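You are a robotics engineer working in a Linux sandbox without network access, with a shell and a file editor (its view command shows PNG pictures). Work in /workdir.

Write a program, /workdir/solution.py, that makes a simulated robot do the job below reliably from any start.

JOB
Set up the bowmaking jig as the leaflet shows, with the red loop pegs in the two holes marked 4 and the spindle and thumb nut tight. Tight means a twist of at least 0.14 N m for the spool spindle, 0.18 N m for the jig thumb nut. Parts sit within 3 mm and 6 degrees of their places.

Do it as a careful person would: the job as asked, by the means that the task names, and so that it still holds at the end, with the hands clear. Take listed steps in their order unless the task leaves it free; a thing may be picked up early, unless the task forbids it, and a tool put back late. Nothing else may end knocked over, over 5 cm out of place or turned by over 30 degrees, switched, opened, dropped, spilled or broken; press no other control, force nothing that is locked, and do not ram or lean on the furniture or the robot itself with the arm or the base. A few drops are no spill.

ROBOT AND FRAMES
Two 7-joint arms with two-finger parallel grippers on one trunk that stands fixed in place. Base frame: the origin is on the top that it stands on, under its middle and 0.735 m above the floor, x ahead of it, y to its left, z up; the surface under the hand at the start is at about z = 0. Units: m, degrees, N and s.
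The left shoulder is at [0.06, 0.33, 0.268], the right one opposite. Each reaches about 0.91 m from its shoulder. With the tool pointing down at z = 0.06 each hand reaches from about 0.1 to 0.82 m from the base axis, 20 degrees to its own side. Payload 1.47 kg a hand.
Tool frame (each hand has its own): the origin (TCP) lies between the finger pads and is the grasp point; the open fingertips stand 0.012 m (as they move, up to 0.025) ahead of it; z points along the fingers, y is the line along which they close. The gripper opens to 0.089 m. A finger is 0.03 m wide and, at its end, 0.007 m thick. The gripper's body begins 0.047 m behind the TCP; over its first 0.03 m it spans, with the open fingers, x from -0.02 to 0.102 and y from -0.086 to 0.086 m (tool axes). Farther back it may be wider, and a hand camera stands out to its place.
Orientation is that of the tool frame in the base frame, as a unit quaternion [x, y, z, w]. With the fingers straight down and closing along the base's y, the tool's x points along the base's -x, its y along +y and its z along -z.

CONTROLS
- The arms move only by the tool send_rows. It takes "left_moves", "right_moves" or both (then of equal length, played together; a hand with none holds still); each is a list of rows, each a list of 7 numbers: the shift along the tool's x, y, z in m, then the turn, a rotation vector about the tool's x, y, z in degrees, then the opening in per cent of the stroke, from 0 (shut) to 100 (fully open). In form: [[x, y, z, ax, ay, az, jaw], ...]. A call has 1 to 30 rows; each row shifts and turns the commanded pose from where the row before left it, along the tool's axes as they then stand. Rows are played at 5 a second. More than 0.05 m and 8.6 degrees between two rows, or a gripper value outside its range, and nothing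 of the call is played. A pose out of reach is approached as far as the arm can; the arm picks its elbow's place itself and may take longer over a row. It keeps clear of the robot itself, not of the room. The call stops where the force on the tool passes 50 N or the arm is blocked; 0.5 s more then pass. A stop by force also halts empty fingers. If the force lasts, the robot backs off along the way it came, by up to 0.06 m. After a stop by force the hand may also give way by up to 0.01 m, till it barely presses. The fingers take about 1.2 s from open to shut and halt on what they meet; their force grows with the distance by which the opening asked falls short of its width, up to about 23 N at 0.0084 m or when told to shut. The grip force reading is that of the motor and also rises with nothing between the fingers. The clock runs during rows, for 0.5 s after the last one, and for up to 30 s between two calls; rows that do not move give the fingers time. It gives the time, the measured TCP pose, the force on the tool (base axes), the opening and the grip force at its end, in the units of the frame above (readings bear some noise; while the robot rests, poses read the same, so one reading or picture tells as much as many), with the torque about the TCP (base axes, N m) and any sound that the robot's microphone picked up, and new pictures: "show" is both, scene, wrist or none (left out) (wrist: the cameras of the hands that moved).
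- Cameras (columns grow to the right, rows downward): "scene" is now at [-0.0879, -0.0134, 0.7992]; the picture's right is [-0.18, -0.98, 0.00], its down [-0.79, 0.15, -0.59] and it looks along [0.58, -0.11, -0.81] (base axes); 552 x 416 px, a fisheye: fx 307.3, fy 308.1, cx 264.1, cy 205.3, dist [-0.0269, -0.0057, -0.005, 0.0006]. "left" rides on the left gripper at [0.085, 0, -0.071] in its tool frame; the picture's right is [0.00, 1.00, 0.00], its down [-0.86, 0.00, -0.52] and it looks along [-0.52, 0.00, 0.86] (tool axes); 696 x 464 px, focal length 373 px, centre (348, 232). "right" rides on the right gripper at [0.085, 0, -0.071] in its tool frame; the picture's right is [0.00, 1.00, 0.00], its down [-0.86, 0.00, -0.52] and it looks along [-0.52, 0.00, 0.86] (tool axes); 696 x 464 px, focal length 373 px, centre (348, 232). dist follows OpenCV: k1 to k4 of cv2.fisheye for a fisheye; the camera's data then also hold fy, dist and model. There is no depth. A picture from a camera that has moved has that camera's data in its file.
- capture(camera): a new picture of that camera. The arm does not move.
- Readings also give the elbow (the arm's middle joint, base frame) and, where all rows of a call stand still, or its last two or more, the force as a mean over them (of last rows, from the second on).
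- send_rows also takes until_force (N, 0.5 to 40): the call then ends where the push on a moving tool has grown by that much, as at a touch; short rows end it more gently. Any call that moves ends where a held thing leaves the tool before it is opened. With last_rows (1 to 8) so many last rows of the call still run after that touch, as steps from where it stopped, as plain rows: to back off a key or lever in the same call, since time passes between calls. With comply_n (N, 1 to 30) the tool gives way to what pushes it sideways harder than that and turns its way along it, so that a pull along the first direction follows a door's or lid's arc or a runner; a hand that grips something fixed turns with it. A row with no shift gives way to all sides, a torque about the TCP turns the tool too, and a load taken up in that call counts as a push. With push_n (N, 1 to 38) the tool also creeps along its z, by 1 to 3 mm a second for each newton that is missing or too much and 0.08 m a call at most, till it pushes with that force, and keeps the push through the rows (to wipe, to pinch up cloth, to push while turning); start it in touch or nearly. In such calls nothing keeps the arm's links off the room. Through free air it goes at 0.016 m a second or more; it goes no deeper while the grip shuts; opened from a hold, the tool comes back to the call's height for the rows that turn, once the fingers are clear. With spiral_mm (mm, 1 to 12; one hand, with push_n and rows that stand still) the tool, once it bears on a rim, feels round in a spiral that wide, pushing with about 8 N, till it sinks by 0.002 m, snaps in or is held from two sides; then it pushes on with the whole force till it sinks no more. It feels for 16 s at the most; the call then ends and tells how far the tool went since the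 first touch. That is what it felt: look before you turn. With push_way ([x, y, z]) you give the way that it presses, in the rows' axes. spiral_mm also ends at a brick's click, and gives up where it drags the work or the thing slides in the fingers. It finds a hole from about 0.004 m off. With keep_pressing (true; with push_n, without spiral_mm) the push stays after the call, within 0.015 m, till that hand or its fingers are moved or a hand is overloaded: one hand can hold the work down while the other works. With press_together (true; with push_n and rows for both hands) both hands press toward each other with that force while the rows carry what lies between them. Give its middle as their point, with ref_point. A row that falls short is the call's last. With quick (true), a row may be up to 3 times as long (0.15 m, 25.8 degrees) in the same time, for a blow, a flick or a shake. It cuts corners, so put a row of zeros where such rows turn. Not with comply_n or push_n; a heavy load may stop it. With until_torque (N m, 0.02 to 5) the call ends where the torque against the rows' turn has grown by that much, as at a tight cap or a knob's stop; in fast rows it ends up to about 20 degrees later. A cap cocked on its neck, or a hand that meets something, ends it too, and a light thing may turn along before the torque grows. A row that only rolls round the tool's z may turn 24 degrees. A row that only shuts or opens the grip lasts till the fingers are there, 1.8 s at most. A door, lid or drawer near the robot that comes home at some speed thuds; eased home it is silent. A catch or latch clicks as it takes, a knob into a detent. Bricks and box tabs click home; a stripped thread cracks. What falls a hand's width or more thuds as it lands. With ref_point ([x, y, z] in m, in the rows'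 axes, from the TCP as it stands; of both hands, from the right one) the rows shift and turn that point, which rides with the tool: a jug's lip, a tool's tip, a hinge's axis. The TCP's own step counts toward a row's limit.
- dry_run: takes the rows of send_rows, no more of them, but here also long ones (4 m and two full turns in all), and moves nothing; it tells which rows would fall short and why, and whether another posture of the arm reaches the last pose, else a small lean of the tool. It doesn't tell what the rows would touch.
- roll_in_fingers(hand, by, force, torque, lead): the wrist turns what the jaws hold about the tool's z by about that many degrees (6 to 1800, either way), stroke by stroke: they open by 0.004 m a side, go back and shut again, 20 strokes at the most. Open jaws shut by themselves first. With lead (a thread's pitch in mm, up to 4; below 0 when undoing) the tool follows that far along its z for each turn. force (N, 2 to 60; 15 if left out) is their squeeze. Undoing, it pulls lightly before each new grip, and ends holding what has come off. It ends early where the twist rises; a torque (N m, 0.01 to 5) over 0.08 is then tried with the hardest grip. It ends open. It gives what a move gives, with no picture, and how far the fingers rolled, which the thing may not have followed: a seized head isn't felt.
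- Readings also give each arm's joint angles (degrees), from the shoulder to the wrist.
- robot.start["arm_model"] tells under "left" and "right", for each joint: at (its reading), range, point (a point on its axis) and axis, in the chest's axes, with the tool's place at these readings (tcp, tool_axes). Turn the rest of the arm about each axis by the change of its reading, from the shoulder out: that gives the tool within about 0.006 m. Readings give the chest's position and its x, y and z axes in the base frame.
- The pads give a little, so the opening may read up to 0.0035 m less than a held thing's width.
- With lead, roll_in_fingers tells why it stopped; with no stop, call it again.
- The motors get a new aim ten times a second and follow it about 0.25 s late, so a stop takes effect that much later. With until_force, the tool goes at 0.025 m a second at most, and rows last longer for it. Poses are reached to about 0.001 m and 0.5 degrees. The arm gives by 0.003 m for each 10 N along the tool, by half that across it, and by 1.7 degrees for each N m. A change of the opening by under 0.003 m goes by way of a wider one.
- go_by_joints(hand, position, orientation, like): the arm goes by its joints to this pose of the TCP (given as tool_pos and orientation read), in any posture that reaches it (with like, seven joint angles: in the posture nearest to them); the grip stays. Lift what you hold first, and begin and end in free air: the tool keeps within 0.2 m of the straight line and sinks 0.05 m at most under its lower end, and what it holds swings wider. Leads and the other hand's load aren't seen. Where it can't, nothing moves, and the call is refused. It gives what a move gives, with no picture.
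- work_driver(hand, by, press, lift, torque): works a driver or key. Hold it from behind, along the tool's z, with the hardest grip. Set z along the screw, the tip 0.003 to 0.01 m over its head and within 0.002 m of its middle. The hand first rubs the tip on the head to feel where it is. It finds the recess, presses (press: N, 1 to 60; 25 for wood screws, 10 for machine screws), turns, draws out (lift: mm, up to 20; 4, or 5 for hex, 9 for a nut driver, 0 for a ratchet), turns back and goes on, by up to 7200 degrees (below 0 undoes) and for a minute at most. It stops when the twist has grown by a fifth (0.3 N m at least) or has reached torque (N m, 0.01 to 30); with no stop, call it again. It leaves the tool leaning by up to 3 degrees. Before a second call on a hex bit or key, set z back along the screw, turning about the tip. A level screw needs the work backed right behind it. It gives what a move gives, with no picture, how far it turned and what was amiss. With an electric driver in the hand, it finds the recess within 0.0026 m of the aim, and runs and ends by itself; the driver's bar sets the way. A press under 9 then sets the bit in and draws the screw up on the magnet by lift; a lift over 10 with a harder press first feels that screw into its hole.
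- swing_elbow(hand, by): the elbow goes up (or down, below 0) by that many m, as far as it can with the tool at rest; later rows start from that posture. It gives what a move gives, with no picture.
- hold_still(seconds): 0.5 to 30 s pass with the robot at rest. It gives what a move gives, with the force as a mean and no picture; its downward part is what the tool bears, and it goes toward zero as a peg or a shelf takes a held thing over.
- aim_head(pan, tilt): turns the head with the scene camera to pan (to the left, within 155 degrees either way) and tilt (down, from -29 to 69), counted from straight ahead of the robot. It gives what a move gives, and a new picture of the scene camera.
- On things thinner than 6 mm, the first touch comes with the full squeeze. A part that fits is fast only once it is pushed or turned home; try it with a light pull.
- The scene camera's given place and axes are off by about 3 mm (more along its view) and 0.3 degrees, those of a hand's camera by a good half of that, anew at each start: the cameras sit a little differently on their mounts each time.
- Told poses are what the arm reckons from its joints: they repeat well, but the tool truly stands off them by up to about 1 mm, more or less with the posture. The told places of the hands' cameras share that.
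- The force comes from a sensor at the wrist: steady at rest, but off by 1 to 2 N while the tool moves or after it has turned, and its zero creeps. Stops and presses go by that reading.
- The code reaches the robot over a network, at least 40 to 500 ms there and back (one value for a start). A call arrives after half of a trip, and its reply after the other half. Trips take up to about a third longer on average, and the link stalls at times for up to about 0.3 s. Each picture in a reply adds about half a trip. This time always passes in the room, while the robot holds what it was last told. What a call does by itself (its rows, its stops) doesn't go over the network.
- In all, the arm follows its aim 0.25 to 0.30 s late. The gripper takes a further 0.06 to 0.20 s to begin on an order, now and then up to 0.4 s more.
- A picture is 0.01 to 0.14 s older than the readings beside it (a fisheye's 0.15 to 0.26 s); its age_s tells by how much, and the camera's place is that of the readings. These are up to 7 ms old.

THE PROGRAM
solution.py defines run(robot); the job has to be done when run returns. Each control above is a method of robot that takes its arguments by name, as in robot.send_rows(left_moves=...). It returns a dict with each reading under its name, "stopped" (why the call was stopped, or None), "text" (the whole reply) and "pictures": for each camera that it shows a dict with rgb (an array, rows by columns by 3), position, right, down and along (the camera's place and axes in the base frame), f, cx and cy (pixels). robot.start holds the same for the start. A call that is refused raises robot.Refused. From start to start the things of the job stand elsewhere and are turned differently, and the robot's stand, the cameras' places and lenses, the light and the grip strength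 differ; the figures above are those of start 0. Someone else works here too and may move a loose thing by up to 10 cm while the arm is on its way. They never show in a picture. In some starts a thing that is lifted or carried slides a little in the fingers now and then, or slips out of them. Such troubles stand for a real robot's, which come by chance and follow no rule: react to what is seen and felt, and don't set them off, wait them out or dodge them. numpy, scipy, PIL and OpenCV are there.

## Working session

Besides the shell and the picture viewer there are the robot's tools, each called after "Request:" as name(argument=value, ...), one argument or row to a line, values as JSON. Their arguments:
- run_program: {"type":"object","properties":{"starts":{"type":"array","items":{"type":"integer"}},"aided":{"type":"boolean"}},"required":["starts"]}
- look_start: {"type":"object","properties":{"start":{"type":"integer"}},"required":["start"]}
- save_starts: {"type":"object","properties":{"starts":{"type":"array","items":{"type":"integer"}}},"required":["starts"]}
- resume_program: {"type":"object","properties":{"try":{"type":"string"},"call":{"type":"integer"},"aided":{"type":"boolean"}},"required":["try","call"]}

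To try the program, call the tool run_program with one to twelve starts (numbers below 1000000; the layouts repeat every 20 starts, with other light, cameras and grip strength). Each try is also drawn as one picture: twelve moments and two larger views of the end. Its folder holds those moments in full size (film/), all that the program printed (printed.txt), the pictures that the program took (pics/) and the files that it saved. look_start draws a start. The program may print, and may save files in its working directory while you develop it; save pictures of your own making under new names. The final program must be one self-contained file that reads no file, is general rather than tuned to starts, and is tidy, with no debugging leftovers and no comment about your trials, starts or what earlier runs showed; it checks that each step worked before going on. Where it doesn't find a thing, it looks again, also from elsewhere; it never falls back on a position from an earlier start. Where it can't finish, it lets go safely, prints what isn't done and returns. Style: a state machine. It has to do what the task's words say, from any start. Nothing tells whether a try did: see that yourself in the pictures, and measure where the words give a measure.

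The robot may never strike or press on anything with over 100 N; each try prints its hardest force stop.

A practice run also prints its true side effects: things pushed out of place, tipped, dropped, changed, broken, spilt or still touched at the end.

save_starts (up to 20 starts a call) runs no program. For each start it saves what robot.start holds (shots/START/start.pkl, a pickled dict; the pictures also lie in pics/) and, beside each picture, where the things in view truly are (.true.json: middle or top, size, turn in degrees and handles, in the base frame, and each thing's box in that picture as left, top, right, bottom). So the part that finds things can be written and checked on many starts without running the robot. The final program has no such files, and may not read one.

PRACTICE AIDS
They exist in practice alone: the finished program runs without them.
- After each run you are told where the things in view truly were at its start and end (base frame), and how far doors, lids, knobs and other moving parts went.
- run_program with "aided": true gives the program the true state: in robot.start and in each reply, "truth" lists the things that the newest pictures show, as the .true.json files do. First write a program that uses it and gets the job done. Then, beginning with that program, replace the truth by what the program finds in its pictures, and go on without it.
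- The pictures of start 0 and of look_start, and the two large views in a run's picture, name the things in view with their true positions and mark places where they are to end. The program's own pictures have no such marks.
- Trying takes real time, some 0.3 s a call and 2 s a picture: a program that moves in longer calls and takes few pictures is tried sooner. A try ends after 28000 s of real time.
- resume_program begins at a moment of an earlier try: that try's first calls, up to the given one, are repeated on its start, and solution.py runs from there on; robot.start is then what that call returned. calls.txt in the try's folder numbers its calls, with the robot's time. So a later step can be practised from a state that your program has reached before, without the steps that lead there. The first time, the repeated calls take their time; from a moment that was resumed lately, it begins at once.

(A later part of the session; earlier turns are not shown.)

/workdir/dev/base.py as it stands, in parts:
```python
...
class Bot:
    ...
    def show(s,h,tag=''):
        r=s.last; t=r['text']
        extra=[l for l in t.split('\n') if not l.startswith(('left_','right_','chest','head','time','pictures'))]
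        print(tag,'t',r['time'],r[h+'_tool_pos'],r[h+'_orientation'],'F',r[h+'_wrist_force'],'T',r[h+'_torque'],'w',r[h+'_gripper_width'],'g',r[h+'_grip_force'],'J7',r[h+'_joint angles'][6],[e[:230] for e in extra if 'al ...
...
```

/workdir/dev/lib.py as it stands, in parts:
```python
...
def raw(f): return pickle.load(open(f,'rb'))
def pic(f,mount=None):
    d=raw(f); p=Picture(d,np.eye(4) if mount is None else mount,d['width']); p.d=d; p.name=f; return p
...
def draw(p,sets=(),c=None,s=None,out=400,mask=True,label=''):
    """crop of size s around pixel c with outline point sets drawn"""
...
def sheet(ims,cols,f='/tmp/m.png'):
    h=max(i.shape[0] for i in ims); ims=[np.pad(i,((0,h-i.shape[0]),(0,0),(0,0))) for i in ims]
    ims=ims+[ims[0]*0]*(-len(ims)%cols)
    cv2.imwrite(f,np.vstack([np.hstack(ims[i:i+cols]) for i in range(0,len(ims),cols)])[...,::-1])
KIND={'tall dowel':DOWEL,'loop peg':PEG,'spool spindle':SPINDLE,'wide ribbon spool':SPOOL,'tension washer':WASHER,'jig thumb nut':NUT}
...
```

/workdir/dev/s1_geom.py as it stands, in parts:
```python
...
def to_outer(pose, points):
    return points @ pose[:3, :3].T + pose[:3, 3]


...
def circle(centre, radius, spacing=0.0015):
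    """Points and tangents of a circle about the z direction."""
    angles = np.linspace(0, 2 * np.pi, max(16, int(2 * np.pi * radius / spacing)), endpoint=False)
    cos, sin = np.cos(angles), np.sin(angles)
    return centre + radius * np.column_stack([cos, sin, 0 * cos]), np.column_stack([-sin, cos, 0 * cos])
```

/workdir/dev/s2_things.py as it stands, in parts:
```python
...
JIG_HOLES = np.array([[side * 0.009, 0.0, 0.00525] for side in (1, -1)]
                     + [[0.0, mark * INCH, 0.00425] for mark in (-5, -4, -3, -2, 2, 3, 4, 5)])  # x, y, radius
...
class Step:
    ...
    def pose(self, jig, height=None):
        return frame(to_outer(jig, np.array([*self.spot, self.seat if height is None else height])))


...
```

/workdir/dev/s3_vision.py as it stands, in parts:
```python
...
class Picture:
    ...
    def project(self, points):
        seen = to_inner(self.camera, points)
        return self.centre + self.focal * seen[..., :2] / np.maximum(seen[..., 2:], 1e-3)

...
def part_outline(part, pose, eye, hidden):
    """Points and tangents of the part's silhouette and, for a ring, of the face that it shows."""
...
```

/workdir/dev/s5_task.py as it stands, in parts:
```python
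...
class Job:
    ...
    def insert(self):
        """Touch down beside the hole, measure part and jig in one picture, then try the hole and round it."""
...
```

```bash
cd /workdir && ls runs/012_start0 | head -20; cut -c1-220 runs/012_start0/log.txt | head -230
```

```text
calls.txt
film
film.png
last.pk
log.txt
p001.pkl
p002.pkl
p003.pkl
p004.pkl
p005.pkl
p006.pkl
p007.pkl
p008.pkl
p009.pkl
p010.pkl
p011.pkl
p012.pkl
p013.pkl
p014.pkl
p015.pkl
[0s c0] FIND_JIG
[9s c5]   look p001 right [ 0.46 -0.27  0.32] J [ 10 -26   0 132  -3  60  11]
[12s c8]   look p002 right [ 0.28  -0.271  0.32 ] J [ 21 -65   0 151  -6  80  21]
[16s c11]   look p003 right [ 0.36  -0.081  0.32 ] J [ 44 -26   2 130 -11  66  49]
[23s c16]   look p004 left [0.46 0.27 0.32] J [  9 -26   0 132  -3  60  10]
[26s c19]   look p005 left [0.28 0.27 0.32] J [ 21 -65   0 151  -6  80  21]
[30s c22]   look p006 left [0.36  0.081 0.319] J [ 43 -26   2 130 -11  66  49]
[38s c26]   look p007 left [0.43  0.031 0.18 ] J [  40    4   -1  120    0   56 -120]
[44s c29]   look p008 left [0.43  0.031 0.2  ] J [ 41   3  -2 118   1  59  -1]
[50s c32]   look p009 left [0.43  0.031 0.18 ] J [ 42   4  -4 120   0  56 120]
[50s c32]   jigfit 0.53
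[50s c32]   cal left [431.3  29.6  36. ] [ 0.8 -0.7 -0.2]
[62s c38]   look p010 right [0.43  0.031 0.18 ] J [ 40  12   5 111  -1  58 121]
[68s c41]   look p011 right [0.43 0.03 0.2 ] J [ 30  11  16 109  -3  61   2]
[74s c44]   look p012 right [0.43  0.031 0.18 ] J [  23   12   22  110   -6   58 -116]
[74s c44]   jigfit 0.81
[74s c44]   cal right [431.3  30.3  36. ] [-0.4  0.7 -0.7]
[74s c44] SURVEY
[82s c49]   look p013 right [ 0.46  -0.271  0.32 ] J [  9 -26   0 132  -2  60  10]
[85s c52]   look p014 right [ 0.28 -0.27  0.32] J [ 21 -65   0 151  -6  80  21]
[89s c55]   look p015 right [ 0.36  -0.081  0.32 ] J [ 43 -26   2 130 -11  66  49]
[95s c60]   look p016 left [0.46 0.27 0.32] J [  9 -26   1 132  -3  60  11]
[98s c63]   look p017 left [0.28 0.27 0.32] J [ 21 -65   0 151  -6  80  21]
[101s c66]   look p018 left [0.36 0.08 0.32] J [ 43 -26   2 131 -11  65  49]
[101s c66]   found dowel [(0.37, [0.48, 0.31, 0.07]), (0.32, [0.48, 0.25, 0.07]), (0.19, [0.32, 0.17, 0.01])]
[101s c66]   search dowel ['[0.482 0.31  0.073] t0 est-true [1.4 0.  0.6] tilt 0', '[0.481 0.25  0.071] t0 est-true [ 0.4  0.  -0.7] tilt 0'] 7.1s
[101s c66]   found loop peg [(0.62, [0.31, 0.12, 0.05]), (0.61, [0.31, 0.18, 0.05]), (0.14, [0.31, 0.2, 0.04])]
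[101s c66]   search loop peg ['[0.312 0.12  0.047] t0 est-true [ 1.2  0.  -0.4] tilt 0', '[0.312 0.18  0.047] t0 est-true [ 1.  -0.3 -0.4] tilt 0'] 6.3s
[101s c66]   found spindle [(0.72, [0.52, -0.33, 0.05]), (0.36, [0.52, -0.36, 0.01])]
[101s c66]   search spindle ['[ 0.516 -0.331  0.048] t0 est-true [ 0.1 -0.2  0.5] tilt 0', '[ 0.525 -0.357  0.014] t101 est-true [  8.9 -25.9 -32.8] tilt 0'] 6.4s
[101s c66]   found spool [(0.5, [0.29, -0.16, 0.03])]
[101s c66]   search spool ['[ 0.294 -0.16   0.03 ] t0 est-true [1.4 0.4 0.2] tilt 0'] 3.1s
[101s c66]   found washer [(0.6, [0.51, -0.23, 0.01]), (0.22, [0.51, -0.23, 0.03])]
[101s c66]   search washer ['[ 0.514 -0.234  0.015] t0 est-true [ 0.1 -0.2  0.5] tilt 0'] 3.5s
[101s c66]   found thumb nut [(0.63, [0.43, -0.34, 0.02])]
[101s c66]   search thumb nut ['[ 0.426 -0.345  0.016] t0 est-true [0.4 0.2 1.1] tilt 0'] 1.7s
[101s c66] CHOOSE
[101s c66]   plan ('left', 'yaw -15 tilt 0', 'grip', [0.0, 0.0, 12.0], np.True_, [0.422, 0.03, 0.018], 'yaw -0 tilt 0') 1.9s
[101s c66] LOCATE
[138s c72]   look p019 left [0.423 0.15  0.232] J [ 36 -12  -1 130 -17  64 -78]
[138s c72]   found dowel [(0.5, [0.48, 0.31, 0.07]), (0.44, [0.48, 0.25, 0.07]), (0.29, [0.55, 0.36, 0.01])]
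[138s c72]   search dowel ['[0.485 0.314 0.07 ] t0 est-true [ 3.6  4.4 -2.1] tilt 0', '[0.484 0.253 0.069] t0 est-true [ 3.   3.5 -2.9] tilt 0', '[0.545 0.36  0.011] t90 est-true [ 64.2  50.2 -61.2] tilt 0'] 0.8s
[145s c76]   look p020 left [0.516 0.265 0.195] J [ 17   0  -9 123   0  57  28]
[145s c76]   found dowel [(0.43, [0.48, 0.31, 0.07]), (0.38, [0.48, 0.25, 0.07]), (0.17, [0.45, 0.24, 0.09])]
[145s c76]   search dowel ['[0.482 0.31  0.073] t0 est-true [0.9 0.1 0.5] tilt 0', '[0.482 0.25  0.072] t0 est-true [ 1.   0.2 -0.4] tilt 0'] 1.9s
[145s c76]   plan ('left', 'yaw -15 tilt 0', 'grip', [0.0, 0.0, 12.0], np.True_, [0.422, 0.03, 0.018], 'yaw -0 tilt 0') 0.9s
[145s c76] PICK
[152s c81]   look p021 left [0.482 0.25  0.171] J [ 18  -4  -8 131  -1  53  -4]
[167s c90] INSERT
[172s c94]   look p022 left [0.423 0.02  0.161] J [ 33   6   8 121  -1  53  41]
[172s c94]   held [-0.8 -0.4 98.4] pitch 0.7 est-true [ 1.  -0.2  1. ] tilt 0
[172s c94]   jigfit 0.53
[172s c94]   jig [431.7  29.9  36. ] -0.22
[178s c97]   touch [0.2 0.2 9.1] z 0.1355 foot [-0.009  -0.0099  0.0011] F [ 0.2 -0.3  0.6]
[181s c101]   look p023 left [0.422 0.019 0.138] J [ 33   8   8 124  -2  48  42]
[181s c101]   held [-1.5 -0.8 99.5] pitch 1.2 est-true [ 1.4  0.3 -0.4] tilt 0
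[181s c101]   jigfit 0.52
[181s c101]   jig [431.3  30.4  36. ] -0.25
[191s c107]   touch [ 0.2 -0.3  2.8] z 0.1173 foot [-0.0089 -0.0003 -0.0182] F [ 0.1 -0.5  0.4]
[193s c108] CHECK
[203s c116]   look p024 left [0.348 0.003 0.204] J [ 50  -8   5 131 -17  54 -95]
[203s c116]   jigfit 0.49
[203s c116]   jig [431.1  29.8  36. ] -0.12
[203s c116]   rise -0.1 est-true [ 0.1 -0.2  0. ] tilt 0
[203s c116] PRINT Done: first dowel in its centre hole.
[203s c116] CHOOSE
[203s c116]   plan ('left', 'yaw 0 tilt 0', 'grip', [6.0, 0.0, 12.0], True, [0.44, 0.03, 0.018], 'yaw 180 tilt 0') 1.8s
[203s c116] LOCATE
[214s c123]   look p025 left [0.462 0.424 0.233] J [-17  -9  -3 126  16  66  73]
[214s c123]   found dowel [(0.31, [0.48, 0.31, 0.07]), (0.3, [0.5, 0.2, 0.01])]
[214s c123]   search dowel ['[0.481 0.308 0.071] t0 est-true [ 0.  -1.6 -0.9] tilt 0', '[0.497 0.204 0.013] t90 est-true [  16.1 -105.9  -59.5] tilt 0'] 0.4s
[222s c127]   look p026 left [0.469 0.244 0.183] J [ 10  -5   9 131 -16  58 -72]
[222s c127]   found dowel [(0.34, [0.48, 0.31, 0.07]), (0.21, [0.5, 0.2, 0.01])]
[222s c127]   search dowel ['[0.482 0.31  0.072] t0 est-true [ 0.9 -0.2  0.1] tilt 0'] 1.2s
[222s c127]   plan ('left', 'yaw 0 tilt 0', 'grip', [6.0, 0.0, 12.0], True, [0.44, 0.03, 0.018], 'yaw 180 tilt 0') 1.1s
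[222s c127] PICK
[230s c132]   look p027 left [0.476 0.31  0.171] J [  0  -6   3 134   0  52   3]
[246s c141] INSERT
[260s c147]   look p028 left [0.446 0.04  0.16 ] J [  22    7   16  120   -3   53 -141]
[260s c147]   held [ 4.4 -0.1 97.7] pitch 1.2 est-true [-0.  -0.1  1.5] tilt 0
[260s c147]   jigfit 0.52
[260s c147]   jig [431.4  29.2  36. ] -0.12
[265s c150]   touch [-0.1 -0.8  9.8] z 0.1354 foot [0.0087 0.009  0.0018] F [-0.1  0.1  0.7]
[268s c154]   look p029 left [0.447 0.039 0.138] J [  21   10   16  121   -2   51 -142]
[268s c154]   held [ 3.6 -0.4 99.5] pitch 1.6 est-true [ 0.1 -1.  -0.1] tilt 1
[268s c154]   jigfit 0.50
[268s c154]   jig [431.3  29.3  36. ] -0.14
[279s c160]   touch [-0.5 -0.6  2.9] z 0.1173 foot [ 0.0091 -0.0007 -0.0181] F [0.5 0.  0.4]
[280s c161] CHECK
[292s c169]   look p030 left [0.454 0.108 0.204] J [ 22  -4   2 127  18  55  93]
[292s c169]   jigfit 0.44
[292s c169]   jig [431.6  30.   36. ] -0.13
[292s c169]   rise 0.5 est-true [ 1.6 -0.   0. ] tilt 0
[292s c169] PRINT Done: second dowel in its centre hole.
[292s c169] CHOOSE
[292s c169]   plan ('right', 'yaw 60 tilt 0', 'grip', [0.0, 0.0, 12.0], np.True_, [0.431, -0.071, 0.02], 'yaw -0 tilt 0') 1.9s
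[299s c171] LOCATE
[306s c177]   look p031 right [0.333 0.005 0.207] J [ 44 -12   2 136  17  48 115]
[306s c177]   found loop peg [(0.75, [0.31, 0.19, 0.04]), (0.7, [0.31, 0.12, 0.04]), (0.34, [0.3, 0.25, 0.01])]
[306s c177]   search loop peg ['[0.311 0.186 0.043] t0 est-true [-0.   5.5 -4.3] tilt 0', '[0.311 0.123 0.044] t0 est-true [ 0.2  3.1 -2.9] tilt 0', '[0.303 0.25  0.013] t90 est-true [ -7.9  70.4 -33.9] tilt 0'] 0.5s
[317s c182]   look p032 right [0.247 0.123 0.156] J [ 59   6  14 124 -22  48 -92]
[317s c182]   found loop peg [(0.72, [0.31, 0.18, 0.05]), (0.7, [0.31, 0.12, 0.05]), (0.24, [0.31, 0.15, 0.04])]
[317s c182]   search loop peg ['[0.312 0.18  0.046] t0 est-true [ 1.1  0.2 -0.7] tilt 0', '[0.312 0.12  0.047] t0 est-true [ 0.9 -0.2 -0.4] tilt 0'] 1.5s
[317s c182]   plan ('right', 'yaw 60 tilt 0', 'grip', [0.0, 0.0, 12.0], np.True_, [0.431, -0.071, 0.02], 'yaw -0 tilt 0') 0.8s
[317s c182] PICK
[325s c187]   look p033 right [0.312 0.12  0.118] J [ 62  16  -1 116   0  48   0]
[338s c194] INSERT
[347s c200]   look p034 right [ 0.43  -0.081  0.117] J [ 48   5 -14 131   2  44  33]
[347s c200]   held [ 0.3 -0.3 55.6] pitch 0.0 est-true [ 0.6  0.1 -0.2] tilt 0
[347s c200]   jigfit 0.84
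[347s c200]   jig [431.5  30.3  36. ] -0.24
[353s c203]   touch [-0.1  0.5  7.6] z 0.0912 foot [-0.0001 -0.111  -0.0004] F [ 0.1 -0.2  0.2]
[356s c207]   look p035 right [ 0.431 -0.081  0.094] J [ 48   8 -14 132   3  41  32]
[356s c207]   held [ 0.3 -0.4 55.2] pitch 0.0 est-true [ 0.7 -0.1 -0.3] tilt 1
[356s c207]   jigfit 0.81
[356s c207]   jig [431.4  30.3  36. ] -0.25
[363s c210]   touch [ 0.  -0.1  3.1] z 0.0753 foot [ 0.0001 -0.1016 -0.0159] F [0.1 0.1 0. ]
[364s c211] CHECK
[373s c219]   look p036 right [ 0.445 -0.15   0.18 ] J [ 18  -6   0 134  19  52  87]
[373s c219]   jigfit 0.38
[373s c219]   jig [431.7  29.9  36. ] -0.25
[373s c219]   rise -0.3 est-true [ 0.3  0.3 -0. ] tilt 0
[373s c219] PRINT Done: first loop peg in a hole marked 4.
[373s c219] CHOOSE
[373s c219]   plan ('left', 'yaw -30 tilt 0', 'grip', [0.0, 0.0, 12.0], np.True_, [0.432, 0.132, 0.02], 'yaw -0 tilt 0') 1.7s
[379s c221] LOCATE
[384s c227]   look p037 left [0.429 0.181 0.208] J [ 17  -1   2 120   6  75  17]
[384s c227]   found loop peg [(0.53, [0.31, 0.18, 0.05]), (0.44, [0.27, 0.18, 0.02])]
[384s c227]   search loop peg ['[0.31  0.18  0.046] t0 est-true [-0.8 -0.2 -0.6] tilt 0', '[0.266 0.181 0.016] t90 est-true [-44.8   1.1 -30.7] tilt 0'] 0.5s
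[389s c231]   look p038 left [0.322 0.115 0.158] J [ 31 -11  13 139  -7  64 -32]
[389s c231]   found loop peg [(0.54, [0.31, 0.18, 0.05]), (0.25, [0.29, 0.18, 0.04])]
[389s c231]   search loop peg ['[0.311 0.181 0.046] t0 est-true [ 0.4  1.1 -1. ] tilt 0'] 1.1s
[389s c231]   plan ('left', 'yaw -30 tilt 0', 'grip', [0.0, 0.0, 12.0], np.True_, [0.432, 0.132, 0.02], 'yaw -0 tilt 0') 1.1s
[389s c231] PICK
[395s c236]   look p039 left [0.311 0.181 0.118] J [ 25 -26   6 161   4  45  -3]
[407s c242] INSERT
[410s c246]   look p040 left [0.432 0.121 0.116] J [ 19   1  10 135   0  43  29]
[410s c246]   held [-0.2  0.  55.9] pitch 0.0 est-true [-0.4  0.  -0.6] tilt 0
[410s c246]   jigfit 0.47
[410s c246]   jig [431.5  30.6  36. ] -0.12
[416s c249]   touch [0.1 0.  7.4] z 0.0913 foot [-0.0001  0.0916 -0.0006] F [0.  0.  0.8]
[419s c253]   look p041 left [0.432 0.122 0.094] J [ 19   4  10 136  -1  39  30]
[419s c253]   held [-0.6  0.  55.3] pitch -0.2 est-true [-0.8  0.   0. ] tilt 0
[419s c253]   jigfit 0.53
[419s c253]   jig [430.7  30.7  36. ] -0.06
[427s c259]   touch [ 0.3  0.2 18.9] z 0.0912 foot [ 0.0005  0.1021 -0.0001] F [0.  0.2 0.5]
[431s c263]   look p042 left [0.431 0.122 0.094] J [ 19   4  10 136  -1  40  29]
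[431s c263]   held [-1.2 -0.  55.3] pitch 0.4 est-true [-0.7  0.  -0.8] tilt 0
[431s c263]   jigfit 0.50
[431s c263]   jig [430.5  30.5  36. ] -0.11
[438s c269]   touch [ 0.1 -0.  18.3] z 0.0906 foot [ 0.0001  0.1017 -0.0007] F [-0.5  0.1  0.3]
[445s c275]   touch [-0.  -0.1 19.1] z 0.0914 foot [0.0009 0.101  0.0001] F [0.3 0.1 0.3]
[452s c282]   touch [ 0.3 -0.2 19.1] z 0.0914 foot [0.0011 0.1023 0.0001] F [-0.2  0.   0.7]
[458s c287]   touch [ 0.3 -0.6 18.4] z 0.0907 foot [-0.0003  0.1014 -0.0006] F [-0.3 -0.4  0.3]
[466s c294]   touch [ 0.4 -0.5 18. ] z 0.0903 foot [-0.0006  0.1014 -0.001 ] F [ 0.1 -0.3  0.2]
[474s c301]   touch [ 0.2 -0.2 18.2] z 0.0905 foot [-0.0002  0.1008 -0.0008] F [-0.4  0.2  0.2]
[481s c307]   touch [ 0.6  0.3 18.9] z 0.0912 foot [ 0.0011  0.1007 -0.0001] F [ 0.2 -0.2  0.4]
[489s c314]   touch [-0.  -0.5 19. ] z 0.0913 foot [0.002  0.1014 0.    ] F [0.  0.2 0.4]
[496s c321]   touch [ 0.3 -0.1 19. ] z 0.0913 foot [0.002  0.1025 0.    ] F [-0.1 -0.2  0.5]
[504s c328]   touch [-0.2  0.4 18.9] z 0.0912 foot [ 0.0008  0.1037 -0.0001] F [0.1 0.1 0.3]
[512s c335]   touch [ 0.5 -0.4 18.9] z 0.0912 foot [ 0.0005  0.1032 -0.0001] F [-0.2  0.   0.2]
[520s c342]   touch [ 0.2 -0.8 18.9] z 0.0912 foot [-0.0008  0.1025 -0.0001] F [-0.1 -0.2  0.3]
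[528s c349]   touch [ 0.2  0.3 18.9] z 0.0912 foot [-0.0015  0.1029 -0.0001] F [-0.2  0.   0.4]
[537s c356]   touch [ 0.3 -0.2 11.6] z 0.0839 foot [-0.0017  0.1008 -0.0074] F [ 1.3 -1.1 -0.8]
[547s c363]   touch [0.2 0.4 3.1] z 0.0754 foot [-0.0015  0.101  -0.0159] F [-0.3 -0.1  0.3]
[548s c364] CHECK
[558s c372]   look p043 left [0.444 0.211 0.179] J [  6  -9   4 136  19  54  78]
[558s c372]   jigfit 0.32
[558s c372]   jig [429.9  29.4  36. ] -0.08
[558s c372]   rise -0.6 est-true [ 0.1 -1.   0. ] tilt 0
[558s c372] PRINT Done: second loop peg in a hole marked 4.
[558s c372] CHOOSE
[558s c372]   plan ('right', 'yaw 0 tilt 0', 'grip', [0.0, 0.0, 12.0], np.True_, [0.431, -0.155, 0.036], 'yaw -0 tilt 0') 1.4s
[564s c374] LOCATE
[570s c380]   look p044 right [ 0.504 -0.402  0.233] J [-12  -4   3 120   1  64  90]
[570s c380]   found spindle [(0.69, [0.52, -0.33, 0.05]), (0.43, [0.52, -0.31, 0.02])]
[570s c380]   search spindle ['[ 0.517 -0.331  0.046] t0 est-true [ 0.9  0.2 -0.7] tilt 0', '[ 0.52  -0.307  0.018] t101 est-true [  4.1  23.8 -28.9] tilt 0'] 0.6s
[580s c385]   look p045 right [ 0.484 -0.274  0.158] J [  7  -5   6 137 -20  45 -93]
[580s c385]   found spindle [(0.67, [0.52, -0.33, 0.05]), (0.29, [0.52, -0.3, 0.01])]
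[580s c385]   search spindle ['[ 0.517 -0.331  0.047] t0 est-true [ 0.7  0.  -0.5] tilt 0', '[ 0.523 -0.301  0.009] t101 est-true [  7.   30.3 -38.1] tilt 0'] 1.0s
[580s c385]   plan ('right', 'yaw 0 tilt 0', 'grip', [0.0, 0.0, 12.0], np.True_, [0.431, -0.155, 0.036], 'yaw -0 tilt 0') 0.8s
[580s c385] PICK
[588s c390]   look p046 right [ 0.516 -0.33   0.123] J [  1   6  -1 128   0  46   0]
[602s c398] INSERT
[606s c402]   look p047 right [ 0.43  -0.166  0.124] J [ 14  -4  10 140   1  44  23]
[606s c402]   held [-0.6 -0.2 54.2] pitch 1.1 est-true [ 0.7  0.5 -0.4] tilt 0
[606s c402]   jigfit 0.82
[606s c402]   jig [431.7  30.3  36. ] -0.23
[611s c405]   touch [0.6 0.3 8.1] z 0.0993 foot [ 0.0006 -0.1947  0.0091] F [-0.1 -0.4  0.2]
[615s c409]   look p048 right [ 0.431 -0.165  0.102] J [ 14  -1  11 141  -1  39  25]
[615s c409]   held [-0.7 -0.3 54.3] pitch 1.2 est-true [1.4 0.5 0.4] tilt 1
[615s c409]   jigfit 0.81
[615s c409]   jig [431.9  30.4  36. ] -0.22
[622s c415]   touch [-0.3 -0.2  3.2] z 0.0965 foot [-0.0001 -0.1852  0.0062] F [0.4 0.  0.5]
[622s c415] SCREW
[681s c416]   roll ['fingers rolled: 779.0', 'strokes: 7'] [0.4288, -0.1543, 0.0934]
[752s c417]   roll ['fingers rolled: 942.0', 'strokes: 7'] [0.4294, -0.1547, 0.0904]
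[787s c418]   roll ['fingers rolled: 330.0', 'strokes: 4', 'stopped: the twist at the wrist rose to the torque asked for'] [0.4297, -0.1552, 0.0896]
[787s c418] TIGHTEN
[913s c508] PRINT TIGHTEN: the spindle does not get tight
[913s c508] RECOVER
[917s c510] SURVEY
[922s c514]   look p049 right [ 0.46 -0.27  0.32] J [ 16 -18   0 122 -15  73  80]
[925s c517]   look p050 right [ 0.28 -0.27  0.32] J [ 33 -52  -1 143 -16  90  93]
[928s c520]   look p051 right [ 0.36 -0.08  0.32] J [ 46 -14   2 117 -14  82 110]
[936s c525]   look p052 left [0.46 0.27 0.32] J [ 15 -18   1 122 -15  73  80]
[939s c528]   look p053 left [0.28 0.27 0.32] J [ 33 -52  -1 143 -16  90  93]
[942s c531]   look p054 left [0.36 0.08 0.32] J [ 46 -14   2 117 -14  82 111]
[942s c531]   found spindle [(0.67, [0.43, -0.16, 0.07]), (0.46, [-0.05, -0.44, 0.02])]
[942s c531]   search spindle ['[ 0.432 -0.155  0.073] t0 est-true [ 1.7 -0.  -0.7] tilt 0', '[-0.045 -0.439  0.023] t91 est-true [-475.1 -283.8  -51.4] tilt 0'] 5.8s
[942s c531]   found spool [(0.51, [0.29, -0.16, 0.03])]
[942s c531]   search spool ['[ 0.294 -0.159  0.03 ] t0 est-true [1.4 0.7 0.1] tilt 0'] 3.7s
[942s c531]   found washer [(0.55, [0.51, -0.24, 0.01]), (0.4, [-0.03, -0.39, 0.03])]
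[942s c531]   search washer ['[ 0.515 -0.235  0.015] t0 est-true [ 0.5 -1.2  1. ] tilt 0', '[-0.035 -0.394  0.025] t90 est-true [-548.7 -159.7   11.5] tilt 0'] 3.9s
[942s c531]   found thumb nut [(0.65, [0.43, -0.34, 0.02])]
[942s c531]   search thumb nut ['[ 0.427 -0.345  0.016] t0 est-true [0.8 0.2 0.9] tilt 0'] 1.4s
[942s c531] CHOOSE
[942s c531]   plan ('right', 'yaw 30 tilt 0', 'grip', [0.0, 0.0, 12.0], np.True_, [0.431, -0.155, 0.036], 'yaw -0 tilt 0') 2.1s
[963s c532] LOCATE
[968s c538]   look p055 right [ 0.452 -0.27   0.234] J [  0 -13   1 130  16  66  74]
[968s c538]   found spindle [(0.38, [0.43, -0.13, 0.05])]
[968s c538]   search spindle ['[ 0.425 -0.127  0.048] t0 est-true [ -4.5  28.2 -25.7] tilt 0'] 0.4s
[976s c542]   look p056 right [ 0.431 -0.092  0.175] J [ 22  -2  11 128   1  54 -48]
[976s c542]   found spindle [(0.61, [0.43, -0.15, 0.07]), (0.34, [0.43, -0.13, 0.04])]
[976s c542]   search spindle ['[ 0.431 -0.155  0.074] t0 est-true [ 0.9  0.3 -0.4] tilt 0', '[ 0.425 -0.126  0.038] t101 est-true [ -5.   29.  -36.1] tilt 0'] 1.5s
[976s c542]   plan None 0.1s
[976s c542] CHOOSE
[976s c542]   plan None 0.2s
[976s c542] PRINT CHOOSE: the spindle cannot be gripped where it is
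[976s c542] RECOVER
```

```bash
cd /workdir && sed -n 415,440p runs/012_start0/calls.txt | cut -c1-260; grep -n "TIGHTEN" -B6 runs/012_start1/log.txt | cut -c1-200 | head -20; grep -E "touch|held|jig |rise|PRINT" runs/012_start1/log.txt | cut -c1-150 | head -70
```

```text
415 622.2 s send_rows
416 681.4 s roll_in_fingers
417 751.8 s roll_in_fingers
418 787.3 s roll_in_fingers
419 788.9 s send_rows
420 792.9 s send_rows
421 795.4 s send_rows
422 796.8 s send_rows
423 797.9 s send_rows
424 799.1 s send_rows
425 800.2 s send_rows
426 801.2 s send_rows
427 802.3 s send_rows
428 803.6 s send_rows
429 804.7 s send_rows
430 805.8 s send_rows
431 806.8 s send_rows
432 807.9 s send_rows
433 809.1 s send_rows
434 810.3 s send_rows
435 811.5 s send_rows
436 812.6 s send_rows
437 813.8 s send_rows
438 815.1 s send_rows
439 816.3 s send_rows
440 817.6 s send_rows
256-[803s c436]   jig [379.2 -17.9  35.9] 0.07
257-[812s c442]   touch [-0.7 -1.1  4.4] z 0.0974 foot [-0.0004 -0.1862  0.0074] F [ 0.6 -2.  -0.4]
258-[812s c442] SCREW
259-[874s c443]   roll ['fingers rolled: 607.0', 'strokes: 8'] [0.3788, -0.2042, 0.0945]
260-[941s c444]   roll ['fingers rolled: 1010.0', 'strokes: 7'] [0.3786, -0.2041, 0.0918]
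261-[996s c445]   roll ['fingers rolled: 502.0', 'strokes: 6', 'stopped: the twist at the wrist rose to the torque asked for'] [0.3793, -0.2042, 0.0906]
262:[996s c445] TIGHTEN
263:[1145s c536] PRINT TIGHTEN: the spindle does not get tight
[160s c76] PRINT CHOOSE: the dowel cannot be gripped where it is
[250s c115] PRINT PICK: the dowel has been moved
[352s c167]   held [-5.8 -0.  99.4] pitch -0.3 est-true [-2.1  0.7 -2. ] tilt 0
[352s c167]   jig [379.5 -18.2  36. ] 0.23
[360s c170]   touch [ 0.7 -0.4  6. ] z 0.1333 foot [-0.0084 -0.0098 -0.002 ] F [0.  0.  0.5]
[364s c174]   held [-5.4 -0.1 97.4] pitch -0.5 est-true [-1.9  0.2  0.1] tilt 0
[364s c174]   jig [379.3 -18.4  36. ] 0.19
[373s c178]   touch [-0.2 -0.7  3.1] z 0.1154 foot [-0.0097 -0.0008 -0.0179] F [0.2 0.1 0.7]
[386s c187]   jig [379.1 -18.2  36. ] 0.02
[386s c187]   rise -0.6 est-true [-0.9  1.8 -0. ] tilt 0
[386s c187] PRINT Done: first dowel in its centre hole.
[444s c219]   held [-6.  -0.2 98.7] pitch -0.0 est-true [-0.6  0.9  0.3] tilt 0
[444s c219]   jig [379.2 -18.5  36. ] 0.13
[451s c222]   touch [ 0.4 -0.   7.9] z 0.1345 foot [ 0.0098 -0.01   -0.0002] F [0.1 0.2 0.6]
[455s c226]   held [-6.8 -0.3 98.5] pitch 0.3 est-true [-1.5  0.7 -0.1] tilt 1
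[455s c226]   jig [379.3 -18.4  36. ] 0.18
[465s c232]   touch [ 0.1 -0.1 19.5] z 0.133 foot [ 0.0092 -0.0002 -0.0015] F [ 0.1 -0.1  0.1]
[469s c236]   held [-6.6 -0.5 98.5] pitch 0.3 est-true [-0.9  0.3  0.2] tilt 0
[469s c236]   jig [379.4 -18.5  36. ] 0.13
[478s c239]   touch [ 0.4 -0.4  2.9] z 0.1164 foot [ 0.0096 -0.0003 -0.0181] F [ 0.  -0.1  0.7]
[490s c248]   jig [378.9 -18.5  36. ] 0.02
[490s c248]   rise -0.6 est-true [-2.1  1.5 -0. ] tilt 0
[490s c248] PRINT Done: second dowel in its centre hole.
[550s c280]   held [-0.2 -0.1 55. ] pitch 0.4 est-true [0.2 0.8 0.4] tilt 0
[550s c280]   jig [380.  -18.8  35.9] 0.04
[556s c283]   touch [ 0.6 -0.7  9. ] z 0.0919 foot [ 0.0006 -0.1125  0.001 ] F [0.2 0.  0.5]
[560s c287]   held [-0.9 -0.2 56. ] pitch 0.5 est-true [-0.6  0.3 -0.3] tilt 1
[560s c287]   jig [379.3 -18.7  35.9] -0.0
[570s c293]   touch [ 0.2  0.3 18.2] z 0.0911 foot [ 0.     -0.1016 -0.0008] F [ 0.  -0.4  0.3]
[574s c297]   held [-1.  -0.2 56. ] pitch 0.5 est-true [-0.6 -0.1  0. ] tilt 1
[574s c297]   jig [379.3 -18.8  35.9] 0.04
[583s c303]   touch [ 0.2  0.4 18.2] z 0.0911 foot [ 0.0001 -0.1015 -0.0008] F [-0.2 -0.5  0.2]
[590s c308]   touch [ 0.  -0.2 17.8] z 0.0907 foot [ 0.001  -0.102  -0.0012] F [-0.1 -0.1  0.3]
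[600s c315]   touch [ 0.1 -0.3 18.4] z 0.0913 foot [ 0.0006 -0.1013 -0.0006] F [0.1 0.  0.1]
[609s c322]   touch [-0.7  0.  18.8] z 0.0917 foot [-0.0012 -0.101  -0.0002] F [ 0.1 -0.3  0.3]
[619s c329]   touch [ 0.1  0.2 18.2] z 0.0911 foot [-0.0008 -0.1017 -0.0008] F [ 0.6 -0.1  0.3]
[631s c336]   touch [ 0.6 -0.   3. ] z 0.0759 foot [ 0.0002 -0.1021 -0.016 ] F [0.6 0.  0.4]
[644s c345]   jig [378.9 -18.9  35.9] 0.11
[644s c345]   rise -0.9 est-true [-0.9  0.5 -0.1] tilt 0
[644s c345] PRINT Done: first loop peg in a hole marked 4.
[696s c375]   held [ 1.6 -0.  55.6] pitch -0.4 est-true [-1.3  0.8 -0.2] tilt 0
[696s c375]   jig [379.6 -18.5  36. ] 0.16
[703s c378]   touch [ 0.7 -0.4  7.3] z 0.0909 foot [ 0.0007  0.0913 -0.0007] F [ 0.1 -0.1  0.4]
[707s c382]   held [ 2.2 -0.1 54.9] pitch -0.8 est-true [-0.7  0.8 -0.1] tilt 0
[707s c382]   jig [379.8 -18.3  36. ] 0.32
[718s c388]   touch [ 0.5 -0.8  3.2] z 0.0751 foot [ 0.0005  0.1008 -0.0158] F [0.1 0.2 0.8]
[732s c397]   jig [379.5 -19.   36. ] 0.31
[732s c397]   rise -0.4 est-true [-1.1  0.6 -0. ] tilt 0
[732s c397] PRINT Done: second loop peg in a hole marked 4.
[792s c429]   held [-1.6 -0.4 52.6] pitch 1.5 est-true [0.  0.8 0.8] tilt 0
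[792s c429]   jig [379.1 -18.8  35.9] 0.06
[799s c432]   touch [-0.1  0.8  9.5] z 0.099 foot [-0.0002 -0.1944  0.0105] F [0.2 0.2 0.6]
[803s c436]   held [-3.  -0.5 54. ] pitch 2.8 est-true [-0.5 -0.1 -0.2] tilt 1
[803s c436]   jig [379.2 -17.9  35.9] 0.07
[812s c442]   touch [-0.7 -1.1  4.4] z 0.0974 foot [-0.0004 -0.1862  0.0074] F [ 0.6 -2.  -0.4]
[1145s c536] PRINT TIGHTEN: the spindle does not get tight
[1234s c584]   touch [ -1.7  -0.3 -15.2] z 0.09 foot [-0.0027 -0.1869 -0.    ] F [ 2.  -1.1  0.1]
[1234s c584] PRINT PICK: the spindle is stuck
[1236s c585]   touch [ 0.  0. 90.] z 0.09 foot [-0.0027 -0.1869 -0.    ] F [-0.3 -1.  -0.1]
[1328s c633]   touch [ -2.8  -0.1 -15.2] z 0.0896 foot [-0.0047 -0.1862 -0.0002] F [-0.8 -2.6 -0.1]
[1328s c633] PRINT PICK: the spindle is stuck
[1329s c634]   touch [ 0.1  0.  89.6] z 0.0896 foot [-0.0047 -0.1861 -0.0002] F [-2.7 -4.1  0. ]
[1421s c682]   touch [ -0.5   0.  -15.4] z 0.0893 foot [-0.0069 -0.1865 -0.0001] F [-1.5 -0.4 -0.1]
[1421s c682] PRINT PICK: the spindle is stuck
[1422s c683]   touch [-0.2  0.3 89.2] z 0.0892 foot [-0.0068 -0.1863 -0.0002] F [-1.5 -0.7  0. ]
[1509s c731]   touch [ -2.8  -0.4 -15.1] z 0.0891 foot [-0.0089 -0.1863  0.0002] F [-6.  -1.3  2.2]
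[1509s c731] PRINT PICK: the spindle is stuck
[1511s c732]   touch [ 0.   0.  89.1] z 0.0891 foot [-0.0091 -0.1865  0.0002] F [-3.9 -2.4  2. ]
[1578s c766] PRINT CHOOSE: the spindle cannot be gripped where it is
[1672s c814]   touch [  0.8   0.1 -15.1] z 0.0902 foot [-0.0086 -0.1865 -0.0002] F [-1.3 -1.3 -0.1]
```

```bash
cd /workdir && cat > dev/t/show.py <<'E'
sys=__import__('sys'); sys.path.insert(0,'/workdir/dev')
from lib import *
# show.py run size out n n n ... : crop round the held part / TCP with outlines
run,size,out=sys.argv[1],int(sys.argv[2]),int(sys.argv[3]); ims=[]
for a in sys.argv[4:]:
    n,*k=a.split(':'); f=f'/workdir/runs/{run}/p{int(n):03}.pkl'; d=raw(f); p=pic(f,d['mount']); sets=[]; c=None
    if d['jig'] is not None: sets.append(to_outer(d['jig'],np.vstack([circle([x,y,0],r,0.003)[0] for x,y,r in JIG_HOLES])))
    if k:
        part=globals()[k[0]]; 
        if d['held'] is not None: pose=d['tool']@d['held']; sets.append(part_outline(part,pose,p.eye,0)[0]); c=p.project(pose[:3,3])
        else:
            ts=[t for t in d['truth'] if KIND.get(t['name']) is part]; cs=[p.project(np.array(t['centre'])) for t in ts]; c=min(cs,key=lambda c:np.linalg.norm(c-p.centre))
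    ims.append(draw(p,sets,c if size else None,size,out,label=a))
sheet(ims,min(len(ims),1600//out))
E
python3 dev/t/show.py 012_start0 200 500 41:PEG 42:PEG 35:PEG
```

```text
(no output)
```

View /tmp/m.png

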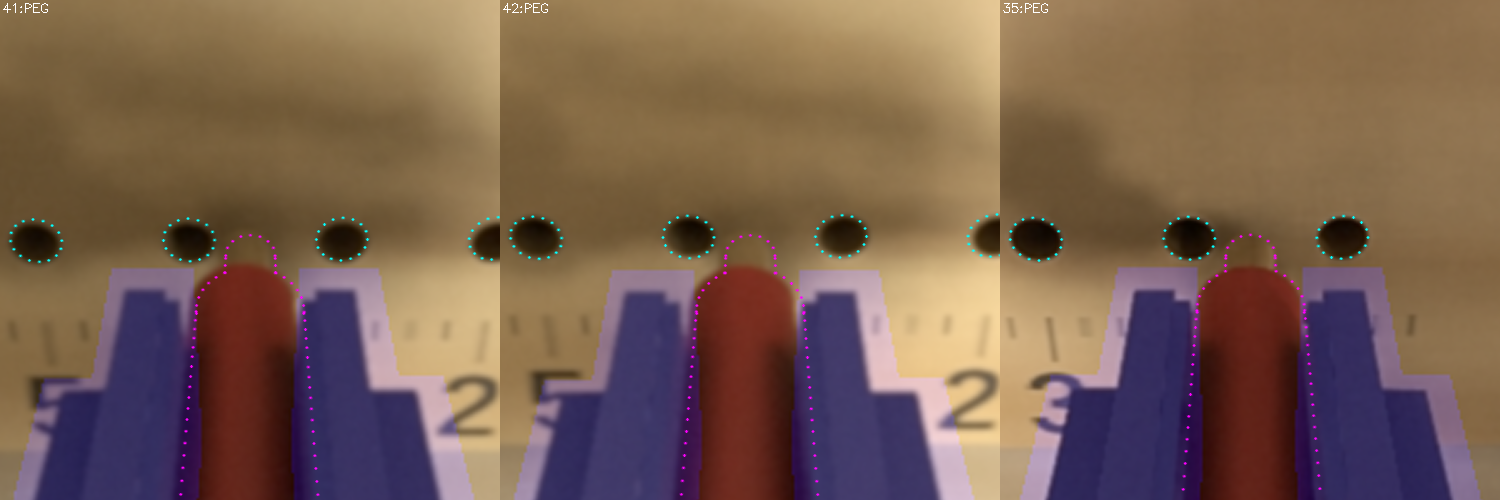

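```bash
cd /workdir && ls -l --time-style=full-iso runs/012_start1/{p001.pkl,log.txt,film.png} runs/012_start0/{p001.pkl,log.txt}; grep -n "spiral" dev/*.py | cut -c1-220; for r in 006 007 008; do echo == $r; grep -iE "spiral|felt|roll|torque|twist" runs/${r}_start0/printed.txt | cut -c1-200 | head -24; done; cat dev/e6.py | head -70
```

```text
-rw-r--r-- 1 agent agent   26069 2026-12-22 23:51:15.048512241 +0000 runs/012_start0/log.txt
-rw-r--r-- 1 agent agent  971309 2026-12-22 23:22:15.376590368 +0000 runs/012_start0/p001.pkl
-rw-r--r-- 1 agent agent 1246588 1970-01-01 00:00:00.000000000 +0000 runs/012_start1/film.png
-rw-r--r-- 1 agent agent   36823 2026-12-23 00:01:45.836461687 +0000 runs/012_start1/log.txt
-rw-r--r-- 1 agent agent  971309 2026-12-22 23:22:14.141669886 +0000 runs/012_start1/p001.pkl
dev/e3.py:27:        b.send(h,[[0,0,0,0,0,0,0]]*5,push_n=15,spiral_mm=4); b.show(h,'spiral')
== 006
roll t 229.7 [0.4293, -0.1544, 0.0869] [1.0, 0.0, 0.0, 0.003] F [0.4, -0.4, 0.1] T [0.04, 0.09, 0.02] w 0.0187 g 0.0 J7 49.8 ['fingers rolled: 720.0', 'strokes: 5']
dict_keys(['stopped', 'text', 'time', 'left_tool_pos', 'left_orientation', 'left_wrist_force', 'left_mean force', 'left_torque', 'left_gripper_width', 'left_grip_force', 'left_joint angles', 'left_elb
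roll t 279.4 [0.43, -0.1541, 0.0845] [1.0, -0.004, -0.006, 0.002] F [0.7, -0.4, -0.3] T [0.05, 0.13, 0.01] w 0.0187 g 0.0 J7 50.8 ['fingers rolled: 720.0', 'strokes: 6']
dict_keys(['stopped', 'text', 'time', 'left_tool_pos', 'left_orientation', 'left_wrist_force', 'left_mean force', 'left_torque', 'left_gripper_width', 'left_grip_force', 'left_joint angles', 'left_elb
roll t 336.8 [0.429, -0.1555, 0.0815] [0.983, 0.185, -0.015, 0.001] F [0.0, -0.4, -0.1] T [0.06, 0.02, 0.02] w 0.0187 g 0.0 J7 35.3 ['fingers rolled: 680.0', 'strokes: 7', 'stopped: it turns too hard,
dict_keys(['stopped', 'text', 'time', 'left_tool_pos', 'left_orientation', 'left_wrist_force', 'left_mean force', 'left_torque', 'left_gripper_width', 'left_grip_force', 'left_joint angles', 'left_elb
roll t 364.6 [0.4297, -0.155, 0.0804] [0.993, 0.121, -0.014, 0.003] F [0.6, -0.5, -0.1] T [0.07, 0.13, 0.02] w 0.0187 g 0.1 J7 40.5 ['fingers rolled: 169.0', 'strokes: 4', 'stopped: it turns too hard,
dict_keys(['stopped', 'text', 'time', 'left_tool_pos', 'left_orientation', 'left_wrist_force', 'left_mean force', 'left_torque', 'left_gripper_width', 'left_grip_force', 'left_joint angles', 'left_elb
roll t 393.4 [0.4305, -0.1549, 0.0795] [0.975, 0.222, -0.013, 0.004] F [-0.1, -0.4, 0.0] T [0.06, 0.01, 0.01] w 0.0187 g 0.1 J7 31.8 ['fingers rolled: 143.0', 'strokes: 4', 'stopped: it turns too hard
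dict_keys(['stopped', 'text', 'time', 'left_tool_pos', 'left_orientation', 'left_wrist_force', 'left_mean force', 'left_torque', 'left_gripper_width', 'left_grip_force', 'left_joint angles', 'left_elb
roll t 462.0 [0.4277, -0.1588, 0.0805] [0.975, 0.223, -0.006, 0.002] F [0.4, -0.6, 0.4] T [0.08, 0.08, 0.01] w 0.0387 g 0.0 J7 31.6 ['fingers rolled: 720.0', 'strokes: 6']
dict_keys(['stopped', 'text', 'time', 'left_tool_pos', 'left_orientation', 'left_wrist_force', 'left_mean force', 'left_torque', 'left_gripper_width', 'left_grip_force', 'left_joint angles', 'left_elb
== 007
twist t 352.1 [0.4306, -0.1548, 0.0671] [0.149, 0.989, -0.004, 0.002] F [0.0, 0.0, -0.2] T [0.04, 0.04, -0.07] w 0.0312 g 22.8 J7 -90.4 ['stopped in row 13 (right hand): the torque grew by the amount 
twist t 354.7 [0.4306, -0.1548, 0.0671] [0.155, 0.988, -0.004, 0.002] F [0.1, 0.6, -0.2] T [-0.05, 0.04, -0.14] w 0.0312 g 23.0 J7 -89.8 ['stopped in row 2 (right hand): the torque grew by the amount 
twist t 357.1 [0.4307, -0.1548, 0.0671] [0.158, 0.987, -0.004, 0.002] F [-0.6, 0.1, 0.1] T [0.01, -0.07, -0.18] w 0.0312 g 23.0 J7 -89.5 ['stopped in row 2 (right hand): the torque grew by the amount 
roll t 473.5 [0.4298, -0.1552, 0.13] [-0.497, 0.868, -0.003, 0.001] F [0.2, -0.1, -0.1] T [0.0, 0.05, 0.0] w 0.038 g 0.0 J7 146.2 ['fingers rolled: 1200.0', 'strokes: 7']
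roll t 534.9 [0.4302, -0.1547, 0.1272] [-0.422, 0.907, -0.002, -0.005] F [0.1, 0.2, 0.0] T [-0.04, 0.03, 0.0] w 0.038 g 0.1 J7 155.1 ['fingers rolled: 910.0', 'strokes: 6']
roll t 560.6 [0.4297, -0.155, 0.127] [0.988, 0.152, 0.0, 0.001] F [0.2, 0.1, -0.1] T [-0.03, 0.06, 0.01] w 0.038 g 0.0 J7 7.4 ['fingers rolled: 68.0', 'strokes: 2', 'stopped: the twist at the wrist ro
== 008
roll 0.24 t 578.4 [0.4305, -0.1549, 0.1269] [0.995, 0.103, 0.0, 0.001] F [0.2, 0.1, 0.0] T [-0.04, 0.06, 0.02] w 0.038 g 0.1 J7 13.1 ['fingers rolled: 2.0', 'strokes: 2', 'stopped: the twist at the wr
roll 0.3 t 596.0 [0.4299, -0.1546, 0.1261] [0.768, -0.641, 0.001, 0.0] F [0.3, -0.3, 0.0] T [0.03, 0.06, 0.01] w 0.038 g 0.1 J7 104.5 ['fingers rolled: 90.0', 'strokes: 3']
roll 0.4 t 611.4 [0.4299, -0.1546, 0.1259] [-0.576, 0.817, -0.001, 0.0] F [0.3, 0.0, -0.2] T [0.0, 0.06, 0.01] w 0.0395 g 0.1 J7 134.4 ['fingers rolled: 90.0', 'strokes: 2']
roll 0.6 t 633.2 [0.4302, -0.1549, 0.1261] [0.77, -0.637, 0.001, 0.002] F [0.7, -0.3, 0.1] T [0.03, 0.12, 0.0] w 0.0393 g 0.0 J7 104.1 ['fingers rolled: 90.0', 'strokes: 2']
import time
def run(robot):
    b=Bot(robot)
    h='right'
    S=(0.4305,-0.155)
    p,R=b.pose(h)
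    b.move(h,[*S,0.14],R,jaw=50)
    b.move(h,[*S,0.1275],R)
    b.move(h,[*S,0.1275],R)
    for tq in (0.24,0.3,0.4,0.6):
        b.last=robot.roll_in_fingers(hand=h,by=90,lead=1.0,torque=tq,force=23); b.show(h,f'roll {tq}'); b.truth('nut','spindle','making')
    b.jaw[h]=50; b.grip(h,50)
    p,R=b.pose(h)
    b.move(h,[*S,0.25],R)
    for tgt in ([0.173,-0.292,0.035],[0.088,-0.182,0.03],[0.255,0.361,0.035]):
        t=time.time()
        rows=b.rows(h,[tgt[0],tgt[1],0.25],R,n=1)+b.rows(h,tgt,R,n=1,frm=(np.array([tgt[0],tgt[1],0.25]),R))
        r=robot.dry_run(right_moves=rows); print(time.time()-t,{k:v for k,v in r.items() if not k.startswith(('left_','right_','chest','truth','text'))},'\nTEXT',r['text'][:900])
    r=robot.dry_run(right_moves=[[0,0,-0.05,0,0,0,50]]); print(r)
    h='left'
    rng=np.random.default_rng(0)
    for mode in ('same','half','desc'):
        for k in range(5):
            T=np.array([0.30,0.05,0.16])+rng.uniform(-0.03,0.03,3)
            out=[]
            b.move(h,T+[0.03,0.1,0.06],DOWN)
            for i in range(6):
                tg=T+([0,0,0.004*(5-i)] if mode=='desc' else 0)
                p,R=b.pose(h)
                aim=tg if (i==0 or mode!='half') else p+0.5*(tg-p)
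                rows=b.rows(h,aim,DOWN if i==0 else R)
                b.send(h,rows+[[0,0,0,0,0,0,rows[-1][6]]])
                out.append(np.round((b.pose(h)[0]-tg)*1000,1).tolist())
            print(mode,out)
```

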